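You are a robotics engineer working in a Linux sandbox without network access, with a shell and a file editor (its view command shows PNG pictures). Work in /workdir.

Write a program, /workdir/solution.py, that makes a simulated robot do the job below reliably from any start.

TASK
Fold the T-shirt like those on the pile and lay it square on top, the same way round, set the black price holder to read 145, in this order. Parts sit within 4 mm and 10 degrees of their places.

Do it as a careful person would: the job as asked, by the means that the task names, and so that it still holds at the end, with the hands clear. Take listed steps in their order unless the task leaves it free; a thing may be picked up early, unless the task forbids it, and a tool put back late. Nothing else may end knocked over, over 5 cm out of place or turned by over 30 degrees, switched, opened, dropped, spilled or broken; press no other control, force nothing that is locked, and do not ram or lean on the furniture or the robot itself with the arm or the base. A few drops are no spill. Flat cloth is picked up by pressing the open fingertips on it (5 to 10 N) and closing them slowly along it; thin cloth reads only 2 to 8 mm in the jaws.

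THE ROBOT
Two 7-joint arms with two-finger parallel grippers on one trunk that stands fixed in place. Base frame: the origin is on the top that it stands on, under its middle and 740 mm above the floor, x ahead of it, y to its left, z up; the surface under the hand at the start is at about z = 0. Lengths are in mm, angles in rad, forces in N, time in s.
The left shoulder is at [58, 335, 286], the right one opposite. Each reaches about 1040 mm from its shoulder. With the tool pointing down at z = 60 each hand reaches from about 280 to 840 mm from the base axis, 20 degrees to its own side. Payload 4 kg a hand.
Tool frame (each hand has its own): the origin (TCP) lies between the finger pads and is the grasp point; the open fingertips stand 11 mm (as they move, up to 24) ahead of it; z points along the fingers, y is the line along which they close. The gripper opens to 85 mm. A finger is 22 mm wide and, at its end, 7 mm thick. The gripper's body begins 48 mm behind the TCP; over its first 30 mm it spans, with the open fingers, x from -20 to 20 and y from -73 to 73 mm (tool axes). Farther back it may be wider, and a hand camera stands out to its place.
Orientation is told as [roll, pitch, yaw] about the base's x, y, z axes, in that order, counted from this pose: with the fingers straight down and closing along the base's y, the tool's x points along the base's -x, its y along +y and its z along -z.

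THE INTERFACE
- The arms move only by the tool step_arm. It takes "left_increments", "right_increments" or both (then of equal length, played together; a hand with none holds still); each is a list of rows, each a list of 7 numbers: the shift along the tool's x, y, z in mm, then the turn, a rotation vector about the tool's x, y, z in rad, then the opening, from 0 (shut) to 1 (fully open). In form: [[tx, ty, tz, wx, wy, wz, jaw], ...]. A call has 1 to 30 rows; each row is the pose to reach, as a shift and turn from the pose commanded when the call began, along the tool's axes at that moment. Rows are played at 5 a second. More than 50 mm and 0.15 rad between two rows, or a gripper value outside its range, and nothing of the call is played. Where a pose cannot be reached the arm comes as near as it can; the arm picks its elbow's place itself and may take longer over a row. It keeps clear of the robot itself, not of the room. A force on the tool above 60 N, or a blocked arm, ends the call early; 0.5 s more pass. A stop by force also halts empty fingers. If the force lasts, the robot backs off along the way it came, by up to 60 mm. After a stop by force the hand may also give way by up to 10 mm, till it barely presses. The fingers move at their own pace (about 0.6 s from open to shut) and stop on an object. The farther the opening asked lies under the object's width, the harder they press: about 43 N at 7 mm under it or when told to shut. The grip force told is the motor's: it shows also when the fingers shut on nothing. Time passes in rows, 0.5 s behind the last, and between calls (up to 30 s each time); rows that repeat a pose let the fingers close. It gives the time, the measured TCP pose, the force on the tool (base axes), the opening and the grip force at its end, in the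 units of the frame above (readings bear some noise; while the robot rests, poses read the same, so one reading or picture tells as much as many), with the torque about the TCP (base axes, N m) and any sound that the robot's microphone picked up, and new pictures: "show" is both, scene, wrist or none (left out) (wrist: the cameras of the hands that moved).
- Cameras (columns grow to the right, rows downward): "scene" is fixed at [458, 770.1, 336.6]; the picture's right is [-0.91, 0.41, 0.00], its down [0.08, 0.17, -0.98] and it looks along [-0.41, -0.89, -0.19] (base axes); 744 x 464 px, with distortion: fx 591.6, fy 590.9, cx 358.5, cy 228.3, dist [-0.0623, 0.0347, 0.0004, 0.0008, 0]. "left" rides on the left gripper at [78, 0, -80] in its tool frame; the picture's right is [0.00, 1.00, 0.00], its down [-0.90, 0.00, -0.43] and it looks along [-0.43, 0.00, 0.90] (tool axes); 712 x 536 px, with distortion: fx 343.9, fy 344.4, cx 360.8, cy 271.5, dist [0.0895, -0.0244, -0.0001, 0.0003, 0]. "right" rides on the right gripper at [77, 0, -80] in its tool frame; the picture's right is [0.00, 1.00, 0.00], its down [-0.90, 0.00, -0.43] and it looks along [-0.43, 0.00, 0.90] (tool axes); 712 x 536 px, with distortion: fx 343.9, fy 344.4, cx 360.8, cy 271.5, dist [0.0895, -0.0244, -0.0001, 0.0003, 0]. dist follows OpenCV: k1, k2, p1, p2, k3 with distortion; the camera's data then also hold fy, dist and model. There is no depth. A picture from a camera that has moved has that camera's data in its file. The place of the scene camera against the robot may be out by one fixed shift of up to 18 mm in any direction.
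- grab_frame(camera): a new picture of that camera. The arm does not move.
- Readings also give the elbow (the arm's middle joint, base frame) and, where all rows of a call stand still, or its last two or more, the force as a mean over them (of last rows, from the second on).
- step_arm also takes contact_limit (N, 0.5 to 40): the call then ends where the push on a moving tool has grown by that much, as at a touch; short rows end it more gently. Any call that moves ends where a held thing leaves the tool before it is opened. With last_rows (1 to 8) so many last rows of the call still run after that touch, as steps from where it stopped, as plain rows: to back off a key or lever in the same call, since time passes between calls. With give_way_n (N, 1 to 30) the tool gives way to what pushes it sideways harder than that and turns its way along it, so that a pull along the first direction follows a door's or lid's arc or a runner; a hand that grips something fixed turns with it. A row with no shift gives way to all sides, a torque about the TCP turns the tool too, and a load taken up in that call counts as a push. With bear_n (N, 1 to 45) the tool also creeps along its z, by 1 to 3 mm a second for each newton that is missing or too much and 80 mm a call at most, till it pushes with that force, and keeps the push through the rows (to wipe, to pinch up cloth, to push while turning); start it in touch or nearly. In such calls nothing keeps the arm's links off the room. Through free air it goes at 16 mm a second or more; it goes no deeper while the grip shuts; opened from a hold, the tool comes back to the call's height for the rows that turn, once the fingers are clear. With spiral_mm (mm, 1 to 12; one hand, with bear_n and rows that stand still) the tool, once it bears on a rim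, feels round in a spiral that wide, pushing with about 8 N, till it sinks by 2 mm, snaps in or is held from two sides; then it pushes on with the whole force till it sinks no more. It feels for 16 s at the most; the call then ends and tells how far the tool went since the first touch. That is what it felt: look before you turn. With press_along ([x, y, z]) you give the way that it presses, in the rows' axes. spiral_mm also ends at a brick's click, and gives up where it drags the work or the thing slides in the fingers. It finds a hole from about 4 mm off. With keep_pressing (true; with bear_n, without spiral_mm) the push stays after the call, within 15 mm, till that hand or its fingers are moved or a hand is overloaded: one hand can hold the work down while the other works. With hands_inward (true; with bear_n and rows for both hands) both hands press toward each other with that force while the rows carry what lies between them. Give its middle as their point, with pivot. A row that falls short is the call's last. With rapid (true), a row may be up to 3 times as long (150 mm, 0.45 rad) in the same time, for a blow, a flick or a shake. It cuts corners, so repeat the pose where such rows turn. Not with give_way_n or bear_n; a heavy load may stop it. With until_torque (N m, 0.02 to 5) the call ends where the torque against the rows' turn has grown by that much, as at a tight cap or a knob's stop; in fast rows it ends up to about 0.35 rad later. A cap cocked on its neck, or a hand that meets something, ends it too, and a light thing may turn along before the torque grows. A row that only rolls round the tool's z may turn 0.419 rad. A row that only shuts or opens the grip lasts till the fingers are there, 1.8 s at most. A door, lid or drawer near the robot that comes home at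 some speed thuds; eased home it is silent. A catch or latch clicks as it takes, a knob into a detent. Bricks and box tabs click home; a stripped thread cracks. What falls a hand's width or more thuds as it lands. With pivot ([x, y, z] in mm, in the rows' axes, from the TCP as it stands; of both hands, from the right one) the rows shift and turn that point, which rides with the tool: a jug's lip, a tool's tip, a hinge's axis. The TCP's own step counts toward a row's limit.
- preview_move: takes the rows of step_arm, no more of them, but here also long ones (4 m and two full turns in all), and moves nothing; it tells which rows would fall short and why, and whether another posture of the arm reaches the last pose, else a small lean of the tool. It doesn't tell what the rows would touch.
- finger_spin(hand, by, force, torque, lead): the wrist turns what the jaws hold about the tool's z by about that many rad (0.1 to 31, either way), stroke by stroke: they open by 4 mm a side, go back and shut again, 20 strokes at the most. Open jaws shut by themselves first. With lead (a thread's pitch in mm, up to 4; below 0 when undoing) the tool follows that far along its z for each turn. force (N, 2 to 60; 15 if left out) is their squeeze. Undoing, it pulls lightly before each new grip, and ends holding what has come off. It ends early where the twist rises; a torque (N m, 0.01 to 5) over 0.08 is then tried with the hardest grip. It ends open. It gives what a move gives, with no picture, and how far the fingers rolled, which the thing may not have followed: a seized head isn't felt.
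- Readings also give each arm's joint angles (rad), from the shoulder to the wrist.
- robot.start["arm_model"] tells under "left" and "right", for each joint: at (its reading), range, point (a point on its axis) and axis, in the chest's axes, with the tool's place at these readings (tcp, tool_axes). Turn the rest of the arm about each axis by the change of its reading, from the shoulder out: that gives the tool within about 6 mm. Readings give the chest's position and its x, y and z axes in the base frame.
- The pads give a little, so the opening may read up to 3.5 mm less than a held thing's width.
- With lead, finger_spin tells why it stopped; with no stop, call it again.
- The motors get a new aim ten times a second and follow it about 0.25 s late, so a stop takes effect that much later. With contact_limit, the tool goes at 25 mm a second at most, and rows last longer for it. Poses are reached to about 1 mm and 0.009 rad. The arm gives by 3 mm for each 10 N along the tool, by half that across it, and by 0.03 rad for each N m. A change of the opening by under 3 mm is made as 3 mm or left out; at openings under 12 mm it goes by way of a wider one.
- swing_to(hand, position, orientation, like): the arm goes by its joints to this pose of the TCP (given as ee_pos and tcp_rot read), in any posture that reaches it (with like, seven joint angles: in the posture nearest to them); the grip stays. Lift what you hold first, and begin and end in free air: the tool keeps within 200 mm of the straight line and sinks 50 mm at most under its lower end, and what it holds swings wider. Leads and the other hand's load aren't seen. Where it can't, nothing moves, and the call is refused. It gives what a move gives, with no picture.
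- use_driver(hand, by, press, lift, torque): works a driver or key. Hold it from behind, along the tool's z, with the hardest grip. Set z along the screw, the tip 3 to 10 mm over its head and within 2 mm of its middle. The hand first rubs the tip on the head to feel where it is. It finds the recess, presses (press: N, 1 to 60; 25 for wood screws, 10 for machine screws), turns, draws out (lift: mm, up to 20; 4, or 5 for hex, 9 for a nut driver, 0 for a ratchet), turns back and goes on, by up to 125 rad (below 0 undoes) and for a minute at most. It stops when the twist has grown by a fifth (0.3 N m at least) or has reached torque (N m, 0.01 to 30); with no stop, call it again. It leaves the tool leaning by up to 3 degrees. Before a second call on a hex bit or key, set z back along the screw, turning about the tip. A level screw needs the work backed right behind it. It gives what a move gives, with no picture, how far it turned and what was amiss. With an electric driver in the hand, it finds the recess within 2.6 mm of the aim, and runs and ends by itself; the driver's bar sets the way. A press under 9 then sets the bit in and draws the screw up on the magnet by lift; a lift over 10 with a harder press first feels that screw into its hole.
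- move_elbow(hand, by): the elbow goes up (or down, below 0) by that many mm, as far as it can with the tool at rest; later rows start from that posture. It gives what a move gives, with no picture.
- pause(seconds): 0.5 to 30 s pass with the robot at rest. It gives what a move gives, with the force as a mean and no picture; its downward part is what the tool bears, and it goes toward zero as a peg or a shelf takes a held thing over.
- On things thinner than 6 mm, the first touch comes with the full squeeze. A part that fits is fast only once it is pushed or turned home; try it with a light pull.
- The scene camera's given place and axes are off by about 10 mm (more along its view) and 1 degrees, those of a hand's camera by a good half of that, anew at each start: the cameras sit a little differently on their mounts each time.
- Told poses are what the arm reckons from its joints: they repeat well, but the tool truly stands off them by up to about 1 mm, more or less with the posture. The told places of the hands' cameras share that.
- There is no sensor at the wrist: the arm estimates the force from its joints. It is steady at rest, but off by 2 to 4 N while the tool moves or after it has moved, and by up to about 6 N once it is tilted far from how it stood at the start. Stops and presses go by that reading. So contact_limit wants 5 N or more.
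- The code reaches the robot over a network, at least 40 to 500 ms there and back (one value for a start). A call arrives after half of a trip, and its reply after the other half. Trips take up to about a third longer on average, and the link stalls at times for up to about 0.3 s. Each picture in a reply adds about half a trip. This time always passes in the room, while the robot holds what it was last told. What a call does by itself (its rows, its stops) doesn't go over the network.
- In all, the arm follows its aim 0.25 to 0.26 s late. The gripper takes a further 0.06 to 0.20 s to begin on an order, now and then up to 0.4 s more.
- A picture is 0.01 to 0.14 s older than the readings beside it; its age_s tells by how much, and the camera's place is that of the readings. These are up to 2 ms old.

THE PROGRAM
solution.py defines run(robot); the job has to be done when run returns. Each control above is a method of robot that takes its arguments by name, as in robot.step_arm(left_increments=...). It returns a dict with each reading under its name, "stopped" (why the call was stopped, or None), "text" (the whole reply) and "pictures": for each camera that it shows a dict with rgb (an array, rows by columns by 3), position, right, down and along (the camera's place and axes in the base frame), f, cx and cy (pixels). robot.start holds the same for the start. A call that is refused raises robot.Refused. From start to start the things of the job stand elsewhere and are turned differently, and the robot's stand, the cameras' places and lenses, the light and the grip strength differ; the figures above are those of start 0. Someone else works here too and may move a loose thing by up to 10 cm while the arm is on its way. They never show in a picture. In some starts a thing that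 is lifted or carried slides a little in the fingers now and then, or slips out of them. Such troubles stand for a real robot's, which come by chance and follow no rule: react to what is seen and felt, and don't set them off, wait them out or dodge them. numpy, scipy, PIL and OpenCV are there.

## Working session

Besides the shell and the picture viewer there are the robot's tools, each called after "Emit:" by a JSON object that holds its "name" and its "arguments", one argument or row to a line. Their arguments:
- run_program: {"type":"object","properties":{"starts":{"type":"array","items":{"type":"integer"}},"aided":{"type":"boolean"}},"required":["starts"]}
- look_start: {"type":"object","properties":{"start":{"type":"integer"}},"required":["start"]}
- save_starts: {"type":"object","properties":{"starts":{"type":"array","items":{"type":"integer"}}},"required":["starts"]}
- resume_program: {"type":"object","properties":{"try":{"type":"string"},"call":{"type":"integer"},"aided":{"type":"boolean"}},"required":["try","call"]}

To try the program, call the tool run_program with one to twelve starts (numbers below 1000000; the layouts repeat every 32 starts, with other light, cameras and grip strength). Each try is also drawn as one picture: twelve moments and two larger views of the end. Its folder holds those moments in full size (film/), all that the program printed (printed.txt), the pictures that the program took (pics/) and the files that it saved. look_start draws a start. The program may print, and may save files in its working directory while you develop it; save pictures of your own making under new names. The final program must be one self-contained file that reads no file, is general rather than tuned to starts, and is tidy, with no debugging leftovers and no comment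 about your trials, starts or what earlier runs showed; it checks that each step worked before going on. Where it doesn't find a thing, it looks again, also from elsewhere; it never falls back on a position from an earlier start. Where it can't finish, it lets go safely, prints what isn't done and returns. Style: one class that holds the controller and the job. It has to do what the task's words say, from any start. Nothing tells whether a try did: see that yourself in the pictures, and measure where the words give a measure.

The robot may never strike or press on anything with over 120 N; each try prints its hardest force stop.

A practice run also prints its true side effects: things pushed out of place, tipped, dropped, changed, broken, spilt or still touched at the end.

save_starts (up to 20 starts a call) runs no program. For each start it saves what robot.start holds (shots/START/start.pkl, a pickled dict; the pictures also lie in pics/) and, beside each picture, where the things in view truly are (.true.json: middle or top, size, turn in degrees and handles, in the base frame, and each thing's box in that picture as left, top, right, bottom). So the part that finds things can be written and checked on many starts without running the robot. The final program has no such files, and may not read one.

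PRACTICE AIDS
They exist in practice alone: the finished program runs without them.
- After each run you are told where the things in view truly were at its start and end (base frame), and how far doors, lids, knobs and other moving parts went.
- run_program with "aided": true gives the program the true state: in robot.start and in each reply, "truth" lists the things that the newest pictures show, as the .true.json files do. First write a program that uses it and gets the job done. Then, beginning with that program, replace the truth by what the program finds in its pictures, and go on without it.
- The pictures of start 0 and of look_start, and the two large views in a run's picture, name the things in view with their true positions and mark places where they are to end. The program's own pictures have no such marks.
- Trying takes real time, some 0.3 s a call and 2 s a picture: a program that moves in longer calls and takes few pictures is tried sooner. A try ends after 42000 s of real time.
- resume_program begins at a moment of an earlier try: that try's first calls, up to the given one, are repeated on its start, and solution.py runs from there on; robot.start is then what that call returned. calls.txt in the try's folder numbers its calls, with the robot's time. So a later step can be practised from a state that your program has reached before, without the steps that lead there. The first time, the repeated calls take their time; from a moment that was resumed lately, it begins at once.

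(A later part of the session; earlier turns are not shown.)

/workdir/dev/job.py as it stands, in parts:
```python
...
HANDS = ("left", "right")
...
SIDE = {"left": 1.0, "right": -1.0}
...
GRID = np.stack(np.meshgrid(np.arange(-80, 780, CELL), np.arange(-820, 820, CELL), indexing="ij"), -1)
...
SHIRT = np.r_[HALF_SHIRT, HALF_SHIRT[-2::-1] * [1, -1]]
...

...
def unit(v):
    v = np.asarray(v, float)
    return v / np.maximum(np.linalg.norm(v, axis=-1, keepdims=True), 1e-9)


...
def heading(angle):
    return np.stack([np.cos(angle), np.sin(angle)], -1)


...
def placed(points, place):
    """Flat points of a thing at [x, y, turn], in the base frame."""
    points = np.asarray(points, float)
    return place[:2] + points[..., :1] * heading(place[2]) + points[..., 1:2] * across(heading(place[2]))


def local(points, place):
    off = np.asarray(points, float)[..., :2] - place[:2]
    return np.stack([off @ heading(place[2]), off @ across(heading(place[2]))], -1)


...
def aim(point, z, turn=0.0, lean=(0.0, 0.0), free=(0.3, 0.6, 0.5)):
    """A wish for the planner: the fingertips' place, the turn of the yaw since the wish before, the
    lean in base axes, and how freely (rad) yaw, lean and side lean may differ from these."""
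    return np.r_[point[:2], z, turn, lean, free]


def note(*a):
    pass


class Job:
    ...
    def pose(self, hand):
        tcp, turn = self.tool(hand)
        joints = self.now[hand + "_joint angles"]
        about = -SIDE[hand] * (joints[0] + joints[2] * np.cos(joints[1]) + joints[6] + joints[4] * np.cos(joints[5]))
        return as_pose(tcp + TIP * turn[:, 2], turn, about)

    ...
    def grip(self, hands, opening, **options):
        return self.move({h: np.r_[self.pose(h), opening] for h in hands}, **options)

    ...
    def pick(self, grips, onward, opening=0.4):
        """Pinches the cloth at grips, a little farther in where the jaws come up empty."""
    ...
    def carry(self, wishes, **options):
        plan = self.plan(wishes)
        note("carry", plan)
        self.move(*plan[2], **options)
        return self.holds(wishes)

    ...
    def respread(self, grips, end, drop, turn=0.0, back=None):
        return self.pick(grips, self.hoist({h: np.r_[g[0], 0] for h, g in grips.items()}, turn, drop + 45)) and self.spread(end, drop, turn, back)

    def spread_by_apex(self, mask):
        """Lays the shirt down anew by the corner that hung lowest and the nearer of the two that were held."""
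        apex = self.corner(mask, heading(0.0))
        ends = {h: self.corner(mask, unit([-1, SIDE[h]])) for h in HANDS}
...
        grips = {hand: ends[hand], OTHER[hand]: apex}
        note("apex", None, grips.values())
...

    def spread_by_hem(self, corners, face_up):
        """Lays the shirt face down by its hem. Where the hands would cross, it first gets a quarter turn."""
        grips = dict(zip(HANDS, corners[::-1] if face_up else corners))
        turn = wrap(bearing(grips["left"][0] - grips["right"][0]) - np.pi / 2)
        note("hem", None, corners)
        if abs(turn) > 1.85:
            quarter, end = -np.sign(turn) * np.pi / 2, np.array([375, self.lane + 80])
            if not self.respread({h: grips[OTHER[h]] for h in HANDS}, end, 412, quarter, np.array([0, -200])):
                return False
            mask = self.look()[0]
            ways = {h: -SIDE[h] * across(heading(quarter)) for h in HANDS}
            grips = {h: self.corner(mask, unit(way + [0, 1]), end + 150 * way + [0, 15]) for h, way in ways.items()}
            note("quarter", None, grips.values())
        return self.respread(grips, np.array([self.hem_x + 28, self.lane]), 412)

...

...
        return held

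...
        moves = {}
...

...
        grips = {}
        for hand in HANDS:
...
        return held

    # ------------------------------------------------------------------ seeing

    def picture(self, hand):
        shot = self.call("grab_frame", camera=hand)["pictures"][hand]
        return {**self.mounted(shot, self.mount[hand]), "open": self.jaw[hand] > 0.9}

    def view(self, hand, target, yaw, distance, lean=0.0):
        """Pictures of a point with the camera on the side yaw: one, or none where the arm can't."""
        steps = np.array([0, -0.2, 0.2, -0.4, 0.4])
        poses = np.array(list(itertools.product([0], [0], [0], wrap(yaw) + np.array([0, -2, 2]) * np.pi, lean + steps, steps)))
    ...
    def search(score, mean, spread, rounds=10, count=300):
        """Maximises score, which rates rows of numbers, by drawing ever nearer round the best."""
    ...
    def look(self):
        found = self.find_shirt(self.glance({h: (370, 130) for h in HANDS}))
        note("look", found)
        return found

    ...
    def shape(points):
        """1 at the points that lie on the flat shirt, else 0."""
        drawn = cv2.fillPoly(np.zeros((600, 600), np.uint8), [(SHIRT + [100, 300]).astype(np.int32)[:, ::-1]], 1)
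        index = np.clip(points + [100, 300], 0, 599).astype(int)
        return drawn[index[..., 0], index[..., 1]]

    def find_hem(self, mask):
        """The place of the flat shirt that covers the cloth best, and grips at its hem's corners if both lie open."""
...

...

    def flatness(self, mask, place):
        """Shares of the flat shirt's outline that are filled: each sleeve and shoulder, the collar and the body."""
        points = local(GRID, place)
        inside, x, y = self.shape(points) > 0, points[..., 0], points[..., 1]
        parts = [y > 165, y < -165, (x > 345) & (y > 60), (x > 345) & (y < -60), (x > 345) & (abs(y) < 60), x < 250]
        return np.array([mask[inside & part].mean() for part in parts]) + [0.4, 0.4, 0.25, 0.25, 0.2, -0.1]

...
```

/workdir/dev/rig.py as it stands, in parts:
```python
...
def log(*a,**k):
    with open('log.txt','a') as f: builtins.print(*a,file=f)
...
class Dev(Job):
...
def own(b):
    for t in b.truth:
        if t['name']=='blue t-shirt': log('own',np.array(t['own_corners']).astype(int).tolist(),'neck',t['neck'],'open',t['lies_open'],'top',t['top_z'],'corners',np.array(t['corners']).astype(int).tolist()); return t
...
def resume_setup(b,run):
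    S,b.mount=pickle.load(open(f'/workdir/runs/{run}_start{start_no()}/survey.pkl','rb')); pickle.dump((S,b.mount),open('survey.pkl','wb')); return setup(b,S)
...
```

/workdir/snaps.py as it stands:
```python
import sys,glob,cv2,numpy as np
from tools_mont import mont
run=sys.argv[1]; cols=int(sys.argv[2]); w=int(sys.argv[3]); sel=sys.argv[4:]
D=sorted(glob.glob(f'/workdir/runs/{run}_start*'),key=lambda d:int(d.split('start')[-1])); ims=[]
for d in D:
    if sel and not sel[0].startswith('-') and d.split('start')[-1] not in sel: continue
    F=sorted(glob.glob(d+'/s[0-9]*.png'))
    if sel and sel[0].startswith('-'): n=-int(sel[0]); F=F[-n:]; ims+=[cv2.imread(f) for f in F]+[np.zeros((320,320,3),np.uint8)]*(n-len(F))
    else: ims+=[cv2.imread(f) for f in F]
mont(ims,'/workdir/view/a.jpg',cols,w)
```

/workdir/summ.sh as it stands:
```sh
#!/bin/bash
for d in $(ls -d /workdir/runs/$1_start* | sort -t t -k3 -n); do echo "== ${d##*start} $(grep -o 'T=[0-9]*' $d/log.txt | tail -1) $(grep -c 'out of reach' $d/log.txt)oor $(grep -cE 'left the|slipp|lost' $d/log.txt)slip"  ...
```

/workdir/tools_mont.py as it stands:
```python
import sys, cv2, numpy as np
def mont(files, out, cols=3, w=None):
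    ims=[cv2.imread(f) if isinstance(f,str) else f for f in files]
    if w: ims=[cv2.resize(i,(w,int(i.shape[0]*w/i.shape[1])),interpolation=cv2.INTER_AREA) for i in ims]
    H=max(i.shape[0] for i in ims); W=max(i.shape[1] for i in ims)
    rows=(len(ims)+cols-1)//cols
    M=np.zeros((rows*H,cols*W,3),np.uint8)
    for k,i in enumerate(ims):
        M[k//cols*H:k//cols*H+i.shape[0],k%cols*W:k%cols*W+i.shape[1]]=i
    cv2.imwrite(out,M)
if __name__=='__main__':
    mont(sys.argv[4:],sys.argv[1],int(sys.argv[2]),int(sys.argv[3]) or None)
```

Emit:
{"name": "run_program", "arguments": {
  "starts": [2,4,5,7,9,13,19,24],
  "aided": true
}}

```text
start 2: the program ran to its end; ended at 508 s after 197 calls; force stops 0; side effects: none; picture: runs/033_start2/film.png
truly, at the start (base frame, mm): blue t-shirt middle [296.0, -200.0, 35.0], its own corners (two of the hem, then the upper outer ends) [[252.0, -193.0, 1.0], [302.0, -173.0, 2.0], [411.0, -191.0, 1.0], [256.0, -258.0, 1.0]], the middle of its top edge [325.0, -201.0, 56.0], 18% lying open; price holder middle [296.0, -507.0, 18.0], turned -55.0 degrees; number tile middle [452.0, -518.0, 35.0], turned 91.0 degrees; number tile middle [393.0, -559.0, 35.0], turned 91.0 degrees; number tile middle [454.0, -598.0, 35.0], turned 91.0 degrees; number board middle [378.0, -559.0, 8.0], turned 91.0 degrees; folded t-shirt middle [289.0, 84.0, 58.0], turned 112.0 degrees; folded t-shirt middle [292.0, 85.0, 37.0], turned 112.0 degrees; folded t-shirt middle [283.0, 88.0, 16.0], turned 111.0 degrees; shirt board middle [287.0, 85.0, 3.0], turned 112.0 degrees; facecloth middle [154.0, -730.0, 24.0], its own corners [[175.0, -798.0, 18.0], [119.0, -743.0, 3.0], [85.0, -780.0, 9.0], [270.0, -663.0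, 13.0]], 21% lying open
truly, at the end (base frame, mm): blue t-shirt middle [310.0, -218.0, 9.0], its own corners (two of the hem, then the upper outer ends) [[278.0, -47.0, 5.0], [264.0, -83.0, 27.0], [176.0, -411.0, 11.0], [516.0, -140.0, 8.0]], the middle of its top edge [385.0, -357.0, 2.0], 68% lying open; price holder middle [296.0, -507.0, 18.0], turned -55.0 degrees; number tile middle [452.0, -518.0, 35.0], turned 91.0 degrees; number tile middle [393.0, -559.0, 35.0], turned 91.0 degrees; number tile middle [454.0, -598.0, 35.0], turned 91.0 degrees; folded t-shirt middle [289.0, 84.0, 58.0], turned 112.0 degrees; folded t-shirt middle [292.0, 85.0, 37.0], turned 112.0 degrees; folded t-shirt middle [283.0, 88.0, 16.0], turned 111.0 degrees; shirt board middle [287.0, 85.0, 3.0], turned 112.0 degrees; number board middle [378.0, -559.0, 8.0], turned 91.0 degrees; yellow lead middle [-67.0, 101.0, 9.0]; first lead board middle [-106.0, -530.0, 3.0], turned 90.0 degrees; red lead middle [-67.0, 162.0, 9.0]; facecloth middle [154.0, -730.0, 24.0], its own corners [[175.0, -798.0, 18.0], [119.0, -743.0, 3.0], [85.0, -780.0, 9.0], [270.0, -663.0, 13.0]], 21% lying open; green narrow plug middle [-127.0, -516.0, 12.0], turned 90.0 degrees; yellow round plug middle [-129.0, 118.0, 12.0], turned 90.0 degrees

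start 4: the program ran to its end; ended at 441 s after 166 calls; force stops 0; side effects: none; picture: runs/033_start4/film.png
truly, at the start (base frame, mm): blue t-shirt middle [322.0, -200.0, 35.0], its own corners (two of the hem, then the upper outer ends) [[366.0, -207.0, 1.0], [316.0, -227.0, 2.0], [206.0, -210.0, 1.0], [362.0, -142.0, 1.0]], the middle of its top edge [292.0, -199.0, 56.0], 18% lying open; price holder middle [265.0, -497.0, 17.0], turned 29.0 degrees; number tile middle [448.0, -511.0, 35.0], turned 96.0 degrees; number tile middle [392.0, -557.0, 35.0], turned 96.0 degrees; number tile middle [456.0, -591.0, 35.0], turned 96.0 degrees; folded t-shirt middle [297.0, 65.0, 58.0], turned 77.0 degrees; number board middle [377.0, -558.0, 8.0], turned 96.0 degrees; folded t-shirt middle [300.0, 64.0, 37.0], turned 78.0 degrees; folded t-shirt middle [294.0, 75.0, 16.0], turned 77.0 degrees; shirt board middle [296.0, 67.0, 3.0], turned 77.0 degrees
truly, at the end (base frame, mm): blue t-shirt middle [337.0, -249.0, 5.0], its own corners (two of the hem, then the upper outer ends) [[138.0, -380.0, 15.0], [141.0, -119.0, 1.0], [484.0, -99.0, 3.0], [452.0, -436.0, 14.0]], the middle of its top edge [529.0, -245.0, 2.0], 87% lying open; price holder middle [265.0, -497.0, 17.0], turned 29.0 degrees; number tile middle [448.0, -511.0, 35.0], turned 96.0 degrees; number tile middle [392.0, -557.0, 35.0], turned 96.0 degrees; number tile middle [456.0, -591.0, 35.0], turned 96.0 degrees; folded t-shirt middle [297.0, 65.0, 58.0], turned 77.0 degrees; folded t-shirt middle [300.0, 64.0, 37.0], turned 78.0 degrees; folded t-shirt middle [294.0, 75.0, 16.0], turned 77.0 degrees; shirt board middle [296.0, 67.0, 3.0], turned 77.0 degrees;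 number board middle [377.0, -558.0, 8.0], turned 96.0 degrees; orange round plug middle [-129.0, -455.0, 12.0], turned 90.0 degrees; first lead board middle [-106.0, -530.0, 3.0], turned 90.0 degrees; yellow lead middle [-67.0, 101.0, 9.0]; green narrow plug middle [-127.0, -516.0, 12.0], turned 90.0 degrees; facecloth middle [154.0, -730.0, 24.0], its own corners [[175.0, -798.0, 18.0], [119.0, -743.0, 3.0], [85.0, -780.0, 9.0], [270.0, -663.0, 13.0]], 21% lying open; blue narrow plug middle [-127.0, -577.0, 12.0], turned 90.0 degrees

start 5: the program ran to its end; ended at 361 s after 139 calls; force stops 0; side effects: none; picture: runs/033_start5/film.png
truly, at the start (base frame, mm): blue t-shirt middle [322.0, -200.0, 35.0], its own corners (two of the hem, then the upper outer ends) [[366.0, -207.0, 1.0], [316.0, -227.0, 2.0], [206.0, -210.0, 1.0], [362.0, -142.0, 1.0]], the middle of its top edge [292.0, -199.0, 56.0], 18% lying open; price holder middle [336.0, -494.0, 18.0], turned -70.0 degrees; number tile middle [459.0, -491.0, 35.0], turned 94.0 degrees; number tile middle [402.0, -535.0, 35.0], turned 94.0 degrees; number tile middle [465.0, -571.0, 35.0], turned 94.0 degrees; number board middle [387.0, -537.0, 8.0], turned 94.0 degrees; folded t-shirt middle [375.0, 84.0, 58.0], turned 64.0 degrees; folded t-shirt middle [378.0, 82.0, 37.0], turned 65.0 degrees; folded t-shirt middle [374.0, 85.0, 16.0], turned 63.0 degrees; shirt board middle [374.0, 86.0, 3.0], turned 64.0 degrees
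truly, at the end (base frame, mm): blue t-shirt middle [344.0, -244.0, 5.0], its own corners (two of the hem, then the upper outer ends) [[128.0, -377.0, 4.0], [152.0, -103.0, 6.0], [474.0, -30.0, 11.0], [459.0, -457.0, 20.0]], the middle of its top edge [539.0, -252.0, 2.0], 91% lying open; price holder middle [336.0, -494.0, 18.0], turned -70.0 degrees; number tile middle [459.0, -491.0, 35.0], turned 94.0 degrees; number tile middle [402.0, -535.0, 35.0], turned 94.0 degrees; number tile middle [465.0, -571.0, 35.0], turned 94.0 degrees; folded t-shirt middle [375.0, 84.0, 58.0], turned 64.0 degrees; folded t-shirt middle [378.0, 82.0, 37.0], turned 65.0 degrees; number board middle [387.0, -537.0, 8.0], turned 94.0 degrees

start 7: the program ran to its end; ended at 643 s after 225 calls; force stops 0; side effects: none; picture: runs/033_start7/film.png
truly, at the start (base frame, mm): blue t-shirt middle [296.0, -200.0, 35.0], its own corners (two of the hem, then the upper outer ends) [[252.0, -193.0, 1.0], [302.0, -173.0, 2.0], [411.0, -191.0, 1.0], [256.0, -258.0, 1.0]], the middle of its top edge [325.0, -201.0, 56.0], 18% lying open; price holder middle [270.0, -498.0, 17.0], turned 41.0 degrees; number tile middle [438.0, -508.0, 35.0], turned 95.0 degrees; number tile middle [382.0, -553.0, 35.0], turned 95.0 degrees; number tile middle [445.0, -588.0, 35.0], turned 95.0 degrees; folded t-shirt middle [355.0, 95.0, 58.0], turned 101.0 degrees; number board middle [367.0, -554.0, 8.0], turned 95.0 degrees; folded t-shirt middle [359.0, 95.0, 37.0], turned 102.0 degrees; folded t-shirt middle [349.0, 93.0, 16.0], turned 100.0 degrees; shirt board middle [354.0, 96.0, 3.0], turned 101.0 degrees
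truly, at the end (base frame, mm): blue t-shirt middle [329.0, -235.0, 5.0], its own corners (two of the hem, then the upper outer ends) [[123.0, -387.0, 11.0], [141.0, -106.0, 13.0], [403.0, -32.0, 1.0], [434.0, -473.0, 13.0]], the middle of its top edge [525.0, -230.0, 2.0], 89% lying open; price holder middle [270.0, -498.0, 17.0], turned 41.0 degrees; number tile middle [438.0, -508.0, 35.0], turned 95.0 degrees; number tile middle [382.0, -553.0, 35.0], turned 95.0 degrees; number tile middle [445.0, -588.0, 35.0], turned 95.0 degrees; folded t-shirt middle [355.0, 95.0, 58.0], turned 101.0 degrees; number board middle [367.0, -554.0, 8.0], turned 95.0 degrees; folded t-shirt middle [359.0, 95.0, 37.0], turned 102.0 degrees; folded t-shirt middle [349.0, 93.0, 16.0], turned 100.0 degrees; shirt board middle [354.0, 96.0, 3.0], turned 101.0 degrees; yellow lead middle [-67.0, 101.0, 9.0]; orange round plug middle [-129.0, -455.0, 12.0], turned 90.0 degrees; first lead board middle [-106.0, -530.0, 3.0], turned 90.0 degrees; green narrow plug middle [-127.0, -516.0, 12.0], turned 90.0 degrees; facecloth middle [154.0, -730.0, 24.0], its own corners [[175.0, -798.0, 18.0], [119.0, -743.0, 3.0], [85.0, -780.0, 9.0], [270.0, -663.0, 13.0]], 21% lying open; red lead middle [-67.0, 162.0, 9.0]

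start 9: the program ran to its end; ended at 215 s after 84 calls; force stops 0; side effects: none; picture: runs/033_start9/film.png
truly, at the start (base frame, mm): blue t-shirt middle [300.0, -197.0, 32.0], its own corners (two of the hem, then the upper outer ends) [[304.0, -276.0, 1.0], [295.0, -204.0, 1.0], [398.0, -148.0, 1.0], [223.0, -252.0, 1.0]], the middle of its top edge [322.0, -113.0, 5.0], 20% lying open; price holder middle [283.0, -529.0, 17.0], turned -147.0 degrees; number tile middle [463.0, -514.0, 35.0], turned 87.0 degrees; number tile middle [401.0, -551.0, 35.0], turned 87.0 degrees; number tile middle [459.0, -594.0, 35.0], turned 87.0 degrees; folded t-shirt middle [383.0, 67.0, 58.0], turned 108.0 degrees; folded t-shirt middle [387.0, 67.0, 37.0], turned 109.0 degrees; number board middle [386.0, -550.0, 8.0], turned 87.0 degrees; folded t-shirt middle [377.0, 68.0, 16.0], turned 107.0 degrees; shirt board middle [382.0, 68.0, 3.0], turned 108.0 degrees
truly, at the end (base frame, mm): blue t-shirt middle [348.0, -259.0, 4.0], its own corners (two of the hem, then the upper outer ends) [[141.0, -418.0, 2.0], [119.0, -131.0, 6.0], [473.0, -60.0, 7.0], [467.0, -473.0, 18.0]], the middle of its top edge [542.0, -244.0, 4.0], 92% lying open; price holder middle [283.0, -529.0, 17.0], turned -147.0 degrees; number tile middle [463.0, -514.0, 35.0], turned 87.0 degrees; number tile middle [401.0, -551.0, 35.0], turned 87.0 degrees; number tile middle [459.0, -594.0, 35.0], turned 87.0 degrees; folded t-shirt middle [383.0, 67.0, 58.0], turned 108.0 degrees; folded t-shirt middle [387.0, 67.0, 37.0], turned 109.0 degrees; folded t-shirt middle [377.0, 68.0, 16.0], turned 107.0 degrees

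start 13: the program ran to its end; ended at 227 s after 82 calls; force stops 0; side effects: none; picture: runs/033_start13/film.png
truly, at the start (base frame, mm): blue t-shirt middle [300.0, -197.0, 32.0], its own corners (two of the hem, then the upper outer ends) [[304.0, -276.0, 1.0], [295.0, -204.0, 1.0], [398.0, -148.0, 1.0], [223.0, -252.0, 1.0]], the middle of its top edge [322.0, -113.0, 5.0], 20% lying open; price holder middle [375.0, -474.0, 17.0], turned 162.0 degrees; number tile middle [474.0, -526.0, 35.0], turned 92.0 degrees; number tile middle [415.0, -568.0, 35.0], turned 92.0 degrees; number tile middle [477.0, -605.0, 35.0], turned 92.0 degrees; facecloth middle [154.0, -730.0, 24.0], its own corners [[175.0, -798.0, 18.0], [119.0, -743.0, 3.0], [85.0, -780.0, 9.0], [270.0, -663.0, 13.0]], 21% lying open; folded t-shirt middle [328.0, 106.0, 58.0], turned 88.0 degrees; folded t-shirt middle [332.0, 105.0, 37.0], turned 89.0 degrees; folded t-shirt middle [324.0, 112.0, 16.0], turned 87.0 degrees; shirt board middle [327.0, 107.0, 3.0], turned 88.0 degrees; number board middle [400.0, -568.0, 8.0], turned 92.0 degrees; blue narrow plug middle [-127.0, -577.0, 12.0], turned 90.0 degrees; first lead board middle [-106.0, -530.0, 3.0], turned 90.0 degrees
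truly, at the end (base frame, mm): blue t-shirt middle [342.0, -251.0, 4.0], its own corners (two of the hem, then the upper outer ends) [[133.0, -397.0, 6.0], [129.0, -90.0, 11.0], [467.0, -33.0, 3.0], [454.0, -449.0, 17.0]], the middle of its top edge [538.0, -269.0, 2.0], 92% lying open; price holder middle [375.0, -474.0, 17.0], turned 162.0 degrees; number tile middle [474.0, -526.0, 35.0], turned 92.0 degrees; number tile middle [415.0, -568.0, 35.0], turned 92.0 degrees; number tile middle [477.0, -605.0, 35.0], turned 92.0 degrees; folded t-shirt middle [328.0, 106.0, 58.0], turned 88.0 degrees; folded t-shirt middle [332.0, 105.0, 37.0], turned 89.0 degrees

start 19: the program ran to its end; ended at 451 s after 161 calls; force stops 0; side effects: none; picture: runs/033_start19/film.png
truly, at the start (base frame, mm): blue t-shirt middle [318.0, -203.0, 32.0], its own corners (two of the hem, then the upper outer ends) [[314.0, -124.0, 1.0], [323.0, -196.0, 1.0], [220.0, -252.0, 1.0], [395.0, -148.0, 1.0]], the middle of its top edge [296.0, -287.0, 5.0], 20% lying open; price holder middle [263.0, -605.0, 17.0], turned -160.0 degrees; number tile middle [427.0, -517.0, 35.0], turned 94.0 degrees; number tile middle [370.0, -561.0, 35.0], turned 94.0 degrees; number tile middle [433.0, -597.0, 35.0], turned 94.0 degrees; folded t-shirt middle [394.0, 60.0, 58.0], turned 98.0 degrees; number board middle [355.0, -562.0, 8.0], turned 94.0 degrees; folded t-shirt middle [398.0, 60.0, 37.0], turned 99.0 degrees; folded t-shirt middle [387.0, 58.0, 16.0], turned 98.0 degrees; shirt board middle [392.0, 62.0, 3.0], turned 98.0 degrees; facecloth middle [154.0, -730.0, 24.0], its own corners [[175.0, -798.0, 18.0], [119.0, -743.0, 3.0], [85.0, -780.0, 9.0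], [270.0, -663.0, 13.0]], 21% lying open
truly, at the end (base frame, mm): blue t-shirt middle [327.0, -249.0, 4.0], its own corners (two of the hem, then the upper outer ends) [[135.0, -407.0, 12.0], [201.0, -136.0, 13.0], [420.0, -92.0, 14.0], [475.0, -465.0, 10.0]], the middle of its top edge [516.0, -209.0, 2.0], 86% lying open; price holder middle [263.0, -605.0, 17.0], turned -160.0 degrees; number tile middle [427.0, -517.0, 35.0], turned 94.0 degrees; number tile middle [370.0, -561.0, 35.0], turned 94.0 degrees; number tile middle [433.0, -597.0, 35.0], turned 94.0 degrees; number board middle [355.0, -562.0, 8.0], turned 94.0 degrees; folded t-shirt middle [394.0, 60.0, 58.0], turned 98.0 degrees; folded t-shirt middle [398.0, 60.0, 37.0], turned 99.0 degrees; first lead board middle [-106.0, -530.0, 3.0], turned 90.0 degrees; orange round plug middle [-129.0, -455.0, 12.0], turned 90.0 degrees; folded t-shirt middle [387.0, 58.0, 16.0], turned 98.0 degrees; shirt board middle [392.0, 62.0, 3.0], turned 98.0 degrees; facecloth middle [154.0, -730.0, 24.0], its own corners [[175.0, -798.0, 18.0], [119.0, -743.0, 3.0], [85.0, -780.0, 9.0], [270.0, -663.0, 13.0]], 21% lying open; green narrow plug middle [-127.0, -516.0, 12.0], turned 90.0 degrees; yellow lead middle [-67.0, 101.0, 9.0]; blue narrow plug middle [-127.0, -577.0, 12.0], turned 90.0 degrees

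start 24: the program ran to its end; ended at 443 s after 158 calls; force stops 0; side effects: none; picture: runs/033_start24/film.png
truly, at the start (base frame, mm): blue t-shirt middle [322.0, -200.0, 35.0], its own corners (two of the hem, then the upper outer ends) [[366.0, -207.0, 1.0], [316.0, -227.0, 2.0], [206.0, -210.0, 1.0], [362.0, -142.0, 1.0]], the middle of its top edge [292.0, -199.0, 56.0], 18% lying open; price holder middle [353.0, -479.0, 18.0], turned -100.0 degrees; number tile middle [452.0, -521.0, 35.0], turned 78.0 degrees; number tile middle [385.0, -548.0, 35.0], turned 78.0 degrees; number tile middle [436.0, -599.0, 35.0], turned 78.0 degrees; number board middle [371.0, -544.0, 8.0], turned 78.0 degrees; folded t-shirt middle [313.0, 90.0, 58.0], turned 85.0 degrees; folded t-shirt middle [317.0, 89.0, 37.0], turned 86.0 degrees; folded t-shirt middle [309.0, 99.0, 16.0], turned 84.0 degrees; facecloth middle [154.0, -730.0, 24.0], its own corners [[175.0, -798.0, 18.0], [119.0, -743.0, 3.0], [85.0, -780.0, 9.0], [270.0, -663.0, 13.0]], 21% lying open; shirt board middle [312.0, 92.0, 3.0], turned 85.0 degrees
truly, at the end (base frame, mm): blue t-shirt middle [336.0, -222.0, 5.0], its own corners (two of the hem, then the upper outer ends) [[158.0, -360.0, 25.0], [138.0, -83.0, 4.0], [482.0, -57.0, 1.0], [443.0, -448.0, 8.0]], the middle of its top edge [532.0, -225.0, 2.0], 88% lying open; price holder middle [353.0, -479.0, 18.0], turned -100.0 degrees; number tile middle [452.0, -521.0, 35.0], turned 78.0 degrees; number tile middle [385.0, -548.0, 35.0], turned 78.0 degrees; number tile middle [436.0, -599.0, 35.0], turned 78.0 degrees; folded t-shirt middle [313.0, 90.0, 58.0], turned 85.0 degrees; folded t-shirt middle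 [317.0, 89.0, 37.0], turned 86.0 degrees; folded t-shirt middle [309.0, 99.0, 16.0], turned 84.0 degrees; shirt board middle [312.0, 92.0, 3.0], turned 85.0 degrees; number board middle [371.0, -544.0, 8.0], turned 78.0 degrees; yellow lead middle [-67.0, 101.0, 9.0]; orange round plug middle [-129.0, -455.0, 12.0], turned 90.0 degrees; first lead board middle [-106.0, -530.0, 3.0], turned 90.0 degrees; gift box middle [219.0, -75.0, -210.0], turned 90.0 degrees; green narrow plug middle [-127.0, -516.0, 12.0], turned 90.0 degrees; red lead middle [-67.0, 162.0, 9.0]
```

```bash
cd /workdir; ./summ.sh 033; python snaps.py 033 10 190 -10
```

```text
== 2 T=4191 3oor 0slip SPAN 327.71;DO apex;SPAN 386.59;DO apex;SPAN 455.28;SPAN 450.39;DO apex;SPAN 401.16;DO apex;SPAN 425.78;SPAN 429.56;DO apex;SPAN 328.99;DO apex;SPAN 411.35;RESULT None;
== 4 T=3391 1oor 0slip SPAN 433.96;DO apex;SPAN 355.97;DO hem;SPAN 306.24;DO hem;SPAN 285.88;DO hem;SPAN 280.21;DO hem;SPAN 287.96;DO hem;SPAN 284.22;DO hem;SPAN 276.31;DO hem;SPAN 265.74;RESULT None;
== 5 T=2962 1oor 0slip SPAN 444.80;DO apex;SPAN 387.79;DO hem;SPAN 303.77;DO hem;SPAN 309.86;DO quarter;SPAN 305.53;DO hem;SPAN 291.13;DO hem;SPAN 281.55;RESULT [ 127.45 -244.26 0. ];
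== 7 T=4936 3oor 0slip SPAN 460.63;DO apex;SPAN 397.37;DO apex;SPAN 470.28;SPAN 418.79;DO apex;SPAN 405.74;DO apex;SPAN 416.93;SPAN 478.24;DO apex;SPAN 445.51;DO hem;SPAN 288.44;DO quarter;SPAN 284.92;RESULT None;
== 9 T=2106 1oor 0slip SPAN 456.39;DO hem;SPAN 293.36;DO quarter;SPAN 284.09;RESULT [ 127.48 -264.25 0. ];
== 13 T=2208 1oor 0slip SPAN 468.71;DO hem;SPAN 304.25;DO quarter;SPAN 311.88;RESULT [ 128.3 -243.69 0. ];
== 19 T=3537 1oor 0slip SPAN 482.66;DO hem;SPAN 337.85;DO hem;SPAN 281.61;DO hem;SPAN 313.79;DO hem;SPAN 283.63;DO hem;SPAN 292.40;DO hem;SPAN 284.89;DO hem;SPAN 273.97;DO hem;SPAN 278.73;RESULT None;
== 24 T=3740 1oor 0slip SPAN 392.35;DO apex;SPAN 355.41;DO hem;SPAN 246.04;DO hem;SPAN 261.76;DO hem;SPAN 262.50;DO hem;SPAN 255.78;DO hem;SPAN 246.05;DO hem;SPAN 290.48;DO hem;SPAN 277.76;RESULT None;
```

View /workdir/view/a.jpg

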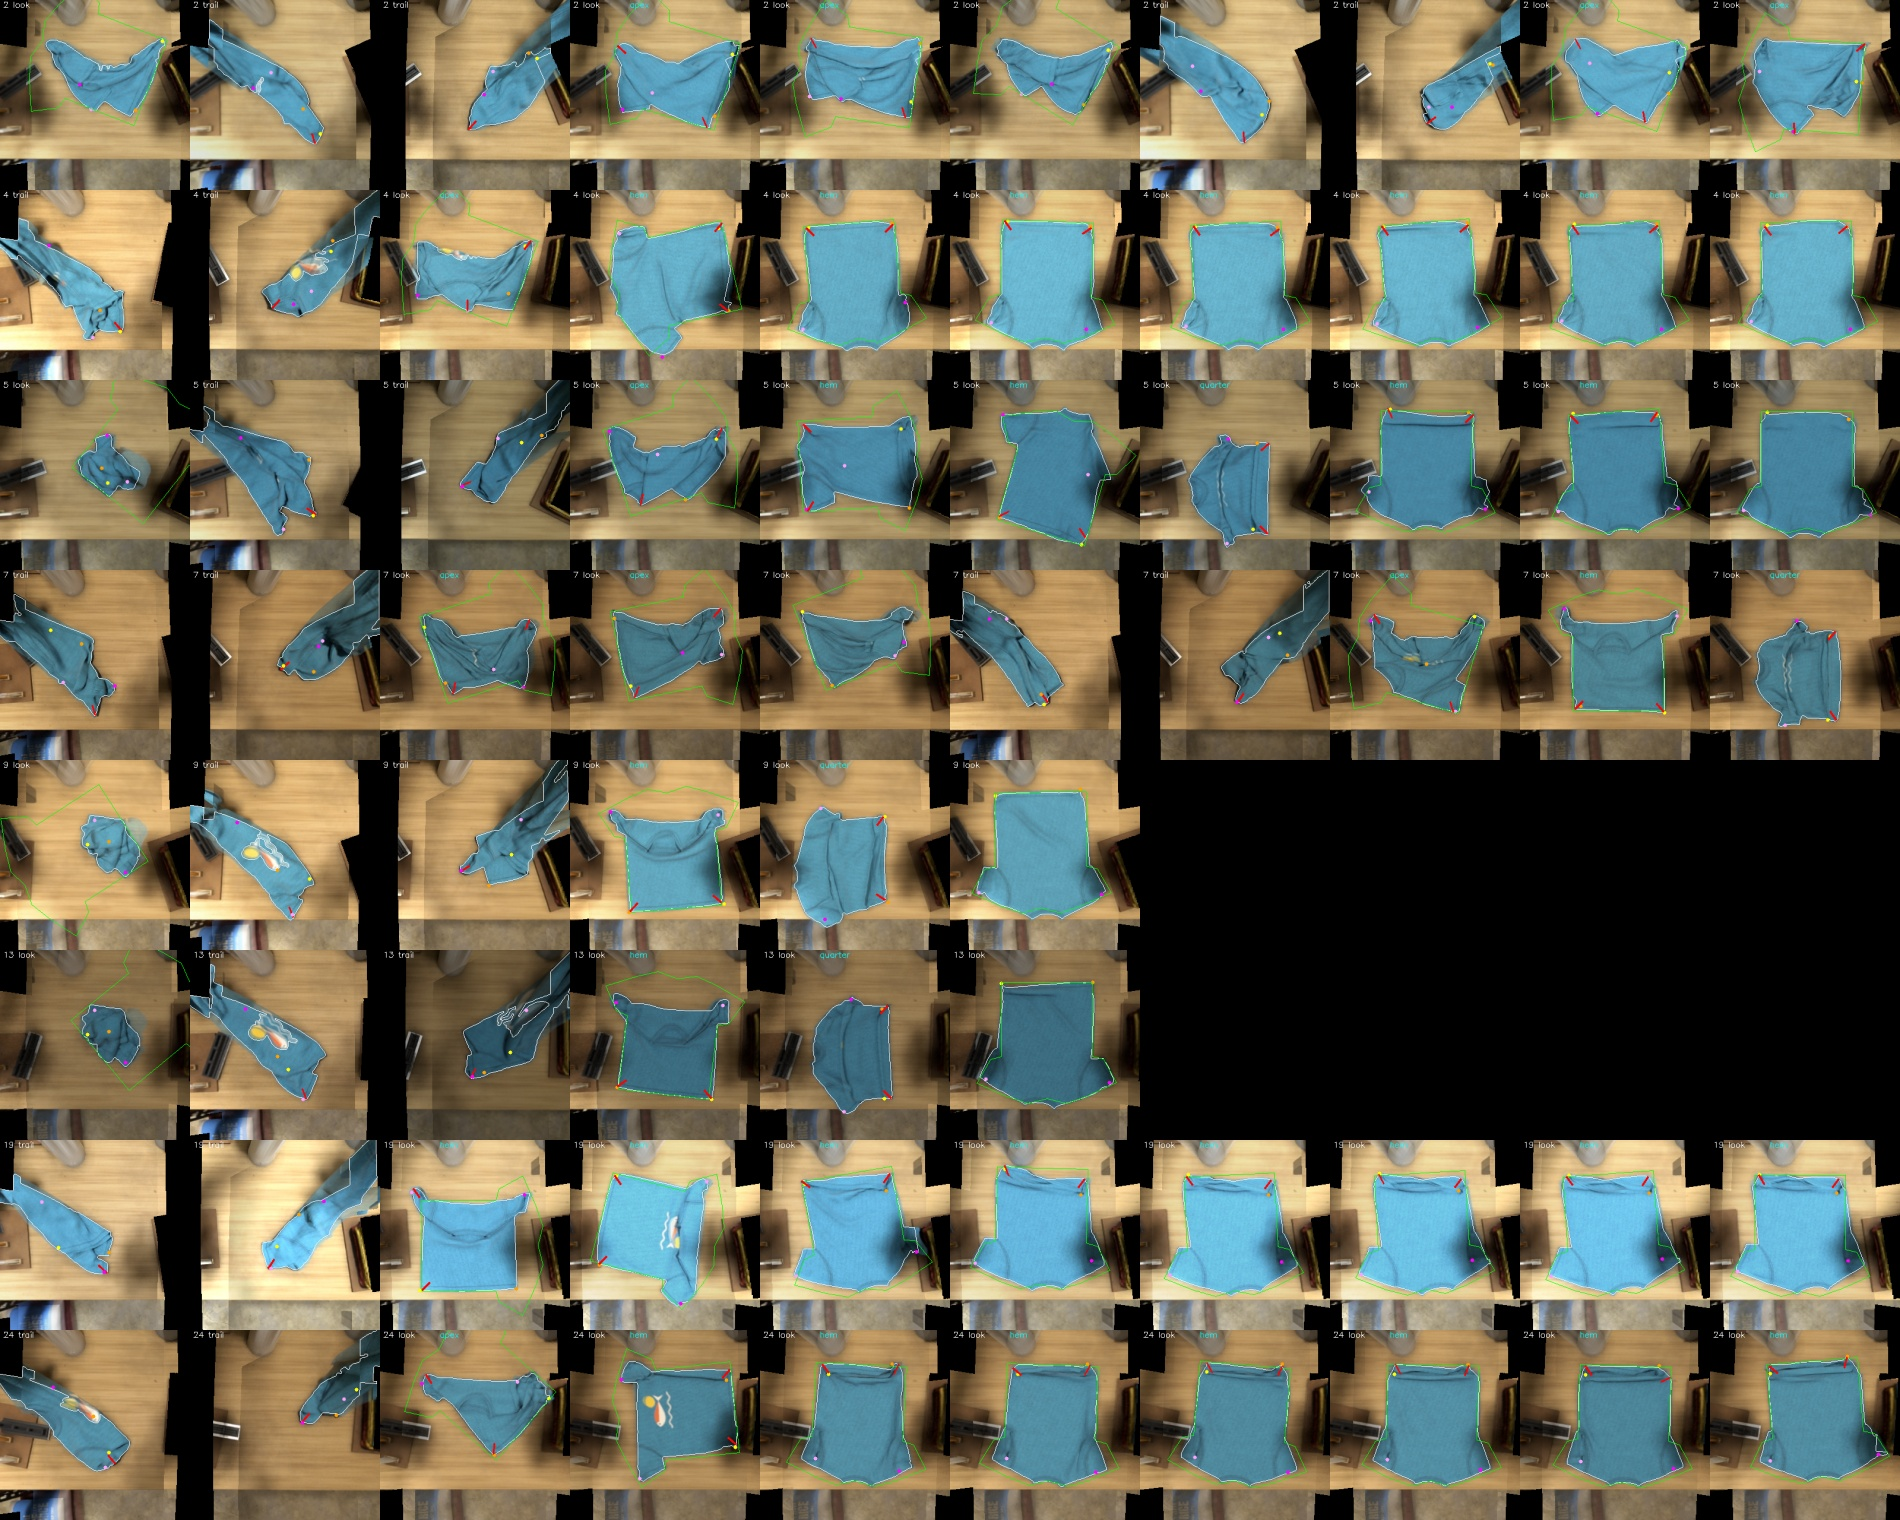

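```bash
cd /workdir
grep -h "out of reach" runs/033*/log.txt | sed -E 's/^.*T=[0-9]+ //' | cut -c1-230 | sort | head -12; grep -h -E "^(carry|pick)" runs/033*/log.txt | awk '$5>15' | cut -c1-60 | head -20; grep -A22 "DO quarter" runs/033_start9/log.txt | cut -c1-170
cd dev && python - <<'E'
s=open('job.py').read()
s=s.replace('''and the farther of the two that were held."""''','''and the nearer of the two that were held."""''')
s=s.replace('''        hand = max(HANDS, key=lambda h: np.linalg.norm(ends[h][0] - apex[0]))
''','''        hand = min(HANDS, key=lambda h: abs(np.linalg.norm(ends[h][0] - apex[0]) - 280))
''').replace("return self.respread(grips, np.array([175, self.lane]), 345)","return self.respread(grips, np.array([175, self.lane - 25 * SIDE[hand]]), 420)")
s=s.replace("np.array([self.hem_x + 12, self.lane])","np.array([self.hem_x + 28, self.lane])")
i=s.index("    # ------------------------------------------------------------------ seeing\n")
s=s[:i]+'''    def fold_over(self, moves, opening=0.35):
        """Takes each hand's point of the cloth's edge in an arc to its goal, and lays it down there at a height."""
        grips, arcs = {}, {}
        for hand, (start, goal, z) in moves.items():
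            way, height = unit(goal - start), 14 + 0.31 * np.linalg.norm(goal - start)
            grips[hand] = start, way
            arcs[hand] = [aim(start + share * (goal - start), rise * height + share * z * (1 - rise), lean=-lean * way)
                          for share, rise, lean in ((0.15, 0.7, 0), (0.5, 1, 0), (0.85, 0.7, 0.3), (1, 0, 0.4))]
        held = self.pick(grips, arcs, opening) and self.carry(arcs, speed=150)
        self.grip(moves, opening)
        self.carry({h: [aim(self.pose(h)[:2] + 20 * way, self.pose(h)[2] + 80, lean=-0.4 * way)] for h, (_, way) in grips.items()})
        return held

    def fold_side(self, mask, place, side):
        """Folds in what lies beyond the crease on one side, by the hem's corner and by the sleeve."""
        points = local(GRID[mask], place) * [1, side]
        hem = np.percentile(points[:, 0], 1)
        moves = {}
        for hand, (first, last), z in (("left", (hem + 22, hem + 40), 14), ("right", (290, 375), 22)):
            part = points[(points[:, 0] > first) & (points[:, 0] < last)]
            x, y = part[part[:, 1] > part[:, 1].max() - 12].mean(0)[0], part[:, 1].max() - 11
            moves[hand] = (*placed([[x, side * y], [x, side * (2 * CREASE - y)]], place), z)
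        note("grips", None, [(a, unit(b - a)) for a, b, _ in moves.values()])
        return self.fold_over(moves)

    def fold_shoulders(self, mask, place):
        """Draws the strip out by its shoulders and lays them back over the hem."""
        points = local(GRID[mask], place)
        grips = {}
        for hand in HANDS:
            y = SIDE[hand] * 70
            grips[hand] = placed([points[abs(points[:, 1] - y) < 8, 0].max() - 12, y], place), -heading(place[2])
        note("grips", None, grips.values())
        track = ((405, 70, 0), (445, 170, 0), (470, 205, 0), (370, 205, 0), (265, 170, 0.15), (180, 100, 0.35), (122, 26, 0.5))
        wishes = {h: [aim(placed([x, SIDE[h] * 71], place), z, lean=lean * heading(place[2])) for x, z, lean in track] for h in HANDS}
        held = self.pick(grips, wishes) and self.carry(wishes, speed=150)
        self.grip(HANDS, 0.4)
        self.carry({h: [aim(self.pose(h)[:2] - 20 * heading(place[2]), self.pose(h)[2] + 80, lean=0.4 * heading(place[2]))] for h in HANDS})
        return held

'''+s[i:]
i=s.index("    def flatness")
s=s[:i]+'''    def find_middle(self, mask, place):
        """The place of the flat shirt by its sides and shoulders, however its sleeves and hem lie."""
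        points = GRID[::2, ::2][np.linalg.norm(GRID[::2, ::2] - placed([200, 0], place), axis=-1) < 300]
        covered = mask[::2, ::2][np.linalg.norm(GRID[::2, ::2] - placed([200, 0], place), axis=-1) < 300]
        x, y = local(points, place).T
        weight = (2.0 * covered - 1) * (x > 50) * ((abs(y) < 125) | (x < 225))
        best = self.search(lambda places: np.array([weight @ self.shape(local(points, p) + [200, 0]) for p in places]),
                           np.r_[placed([200, 0], place), place[2]], [8, 6, 0.04], 6, 60)[0]
        return np.r_[placed([-200, 0], best), best[2]]

'''+s[i:]
s=s.replace('''FOLDED, PILE_TOP = np.array([114.5, 94.5]), 66.0''','''FOLDED, PILE_TOP, CREASE = np.array([114.5, 94.5]), 66.0, 90.0''')
open('job.py','w').write(s)
E
cat > exp.py <<'E'
from rig import *
def run(robot):
    b=Dev(robot); resume_setup(b,'033')
    m,_=b.look(); p,c=b.find_hem(m); p=b.find_middle(m,p); log(p); b.lane=p[1]
    for side in (1,-1):
        b.fold_side(m,p,side); m,_=b.look()
    b.fold_shoulders(m,p); b.look(); own(b)
E
```

```text
l[419,-170,401][1.57,-0.12,0.0]F[1,2,-1]g85.1 r[220,-433,200][-1.08,0.0,0.0]F[-1,-1,0]g2.1  left hand out of reach, approached as far as the arm can: row 2 (row 2: joint 6 at its end (1 is at the shoulder); short by 18.0 mm and 0.
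l[433,-160,399][1.56,-0.12,-0.0]F[-1,0,-1]g85.2 r[221,-414,200][-1.45,0.0,-0.0]F[1,2,0]g2.8  left hand out of reach, approached as far as the arm can: row 3 (row 3: joint 6 at its end (1 is at the shoulder); short by 35.0 mm and 0
l[436,-156,401][1.57,-0.12,-0.0]F[-2,-2,0]g85.0 r[218,-410,200][-2.03,0.0,-0.0]F[1,1,2]g2.7  left hand out of reach, approached as far as the arm can: row 3 (row 3: joint 6 at its end (1 is at the shoulder); short by 33.0 mm and 0
l[439,-155,398][1.57,-0.12,-0.0]F[0,1,0]g85.1 r[220,-408,201][1.19,-0.01,0.0]F[1,0,0]g3.2  left hand out of reach, approached as far as the arm can: row 2 (row 2: joint 6 at its end (1 is at the shoulder); short by 14.0 mm and 0.0
l[441,-153,399][1.57,-0.12,0.0]F[-1,0,1]g85.2 r[219,-404,197][-2.13,-0.02,0.01]F[2,1,0]g4.7  left hand out of reach, approached as far as the arm can: row 2 (row 2: joint 6 at its end (1 is at the shoulder); short by 11.0 mm and 0
l[442,-152,399][1.57,-0.12,-0.0]F[0,0,0]g84.0 r[220,-404,200][0.3,0.02,0.0]F[1,1,0]g3.1  left hand out of reach, approached as far as the arm can: row 2 (row 2: joint 6 at its end (1 is at the shoulder); short by 11.0 mm and 0.0 r
l[442,-154,398][1.57,-0.12,-0.01]F[0,2,0]g82.8 r[220,-405,200][0.94,0.02,-0.0]F[2,1,0]g4.0  left hand out of reach, approached as far as the arm can: row 2 (row 2: joint 6 at its end (1 is at the shoulder); short by 10.0 mm and 0.
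l[450,-144,400][1.57,-0.12,-0.0]F[-2,-1,1]g85.3 r[220,-389,201][-1.47,0.0,-0.01]F[0,0,-2]g3.6  left hand out of reach, approached as far as the arm can: row 3 (row 3: joint 6 at its end (1 is at the shoulder); short by 41.0 mm and
l[453,-140,400][1.57,-0.12,-0.0]F[1,-1,-1]g83.2 r[221,-381,200][-0.22,0.0,0.0]F[1,2,-1]g4.0  left hand out of reach, approached as far as the arm can: row 3 (row 3: joint 6 at its end (1 is at the shoulder); short by 37.0 mm and 0
l[453,-140,400][1.57,-0.12,0.0]F[-3,-2,-2]g85.1 r[220,-383,196][1.02,0.0,0.0]F[2,2,0]g4.8  left hand out of reach, approached as far as the arm can: row 3 (row 3: joint 6 at its end (1 is at the shoulder); short by 37.0 mm and 0.0
l[453,-142,399][1.57,-0.12,-0.0]F[0,1,0]g85.2 r[219,-387,201][0.99,-0.0,0.0]F[1,1,1]g4.0  left hand out of reach, approached as far as the arm can: row 3 (row 3: joint 6 at its end (1 is at the shoulder); short by 39.0 mm and 0.0 
l[456,-140,400][1.57,-0.12,-0.01]F[0,0,-2]g85.1 r[220,-383,200][-0.23,0.01,-0.0]F[2,2,0]g3.2  left hand out of reach, approached as far as the arm can: row 3 (row 3: joint 6 at its end (1 is at the shoulder); short by 36.0 mm and 
DO quarter
pick cost 0.3 worst 0.0 l [-0.59,0.0,-0.0] [-0.59,0.0,-0.0] [-0.59,0.0,-0.0] [-0.06,0.0,-0.0] [0.46,0.03,-0.14] [0.98,-0.06,-0.2] ; r [0.91,-0.01,0.0] [0.91,-0.1,0.01] [0
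[71] step t=185.0 T=1836 l[481,-166,80][-0.58,-0.0,-0.0]F[-1,-1,-1]g33.2 r[226,-165,80][0.91,-0.02,-0.0]F[1,2,2]g33.2  
[72] step t=186.2 T=1840 l[482,-163,8][-0.59,0.0,0.0]F[-3,-2,0]g33.2 r[227,-164,7][0.91,-0.1,0.01]F[0,2,1]g33.2  
[73] step t=188.4 T=1865 l[483,-164,2][-0.59,0.01,0.0]F[-5,0,8]g33.5 r[227,-164,3][0.91,-0.1,0.0]F[0,2,6]g33.2  
[74] step t=190.9 T=1900 l[484,-165,2][-0.59,0.01,-0.0]F[-3,0,8]g3.1 r[228,-164,4][0.91,-0.1,0.0]F[1,2,7]g3.1  
[75] step t=196.3 T=1973 l[400,-138,450][0.99,-0.06,-0.19]F[0,0,-2]g3.1 r[400,-373,451][2.48,0.01,-0.0]F[-1,1,2]g3.1  
[76] step t=198.3 T=2001 l[399,-114,451][0.99,-0.07,-0.19]F[-1,-3,-1]g3.1 r[400,-398,452][2.48,0.01,-0.01]F[1,4,0]g3.1 stopped in row 3 (left hand): the force on the tool
SPAN 284.0970388055698
[77] step t=203.6 T=2081 l[162,-116,13][0.98,0.01,-0.0]F[-1,-4,-2]g3.1 r[160,-395,14][2.46,0.42,0.23]F[1,4,1]g3.1  
[78] step t=204.8 T=2093 l[162,-116,14][0.98,0.01,-0.0]F[-2,-2,-2]g34.1 r[160,-396,14][2.47,0.42,0.23]F[0,2,0]g34.1  
[79] step t=206.3 T=2097 l[162,-116,104][0.98,-0.0,0.0]F[-2,-1,-2]g34.1 r[160,-395,104][2.45,0.38,0.23]F[0,1,1]g34.1  
[80] step t=212.9 T=2103 l[331,-123,343][1.46,-0.09,0.0]F[-1,2,0]g74.4 r[331,-386,344][-0.81,-0.03,0.04]F[0,1,1]g74.4  
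[81] step t=214.9 T=2105 l[370,-125,399][1.57,-0.12,0.0]F[0,0,-2]g84.3 r[369,-385,400][-1.57,-0.12,-0.0]F[-2,1,-1]g84.3  
[82] grab t=None T=2106  left
[83] grab t=None T=2106  right
FIT (np.float64(1.0), 34, np.float64(1.077568))
STATE (array([ 127.48, -264.25,    0.  ]), True, np.False_, array([1.12, 1.19, 1.22, 1.07, 1.2 , 0.88]))
RESULT [ 127.48 -264.25    0.  ]
```

Emit:
{"name": "resume_program", "arguments": {
  "try": "014_start9",
  "call": 44,
  "aided": true
}}

```text
start 9: the program ran to its end; ended at 201 s after 37 calls; force stops 0; side effects: none; picture: runs/034_start9/film.png
truly, at the start (base frame, mm): blue t-shirt middle [300.0, -197.0, 32.0], its own corners (two of the hem, then the upper outer ends) [[304.0, -276.0, 1.0], [295.0, -204.0, 1.0], [398.0, -148.0, 1.0], [223.0, -252.0, 1.0]], the middle of its top edge [322.0, -113.0, 5.0], 20% lying open; price holder middle [283.0, -529.0, 17.0], turned -147.0 degrees; number tile middle [463.0, -514.0, 35.0], turned 87.0 degrees; number tile middle [401.0, -551.0, 35.0], turned 87.0 degrees; number tile middle [459.0, -594.0, 35.0], turned 87.0 degrees; folded t-shirt middle [383.0, 67.0, 58.0], turned 108.0 degrees; folded t-shirt middle [387.0, 67.0, 37.0], turned 109.0 degrees; number board middle [386.0, -550.0, 8.0], turned 87.0 degrees; folded t-shirt middle [377.0, 68.0, 16.0], turned 107.0 degrees; shirt board middle [382.0, 68.0, 3.0], turned 108.0 degrees
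truly, at the end (base frame, mm): blue t-shirt middle [389.0, -276.0, 15.0], its own corners (two of the hem, then the upper outer ends) [[349.0, -285.0, 4.0], [345.0, -255.0, 12.0], [335.0, -311.0, 28.0], [365.0, -272.0, 5.0]], the middle of its top edge [263.0, -237.0, 12.0], 27% lying open; price holder middle [283.0, -529.0, 17.0], turned -147.0 degrees; number tile middle [463.0, -514.0, 35.0], turned 87.0 degrees; number tile middle [401.0, -551.0, 35.0], turned 87.0 degrees; number tile middle [459.0, -594.0, 35.0], turned 87.0 degrees; folded t-shirt middle [383.0, 67.0, 58.0], turned 108.0 degrees; folded t-shirt middle [387.0, 67.0, 37.0], turned 109.0 degrees; folded t-shirt middle [377.0, 68.0, 16.0], turned 107.0 degrees
```

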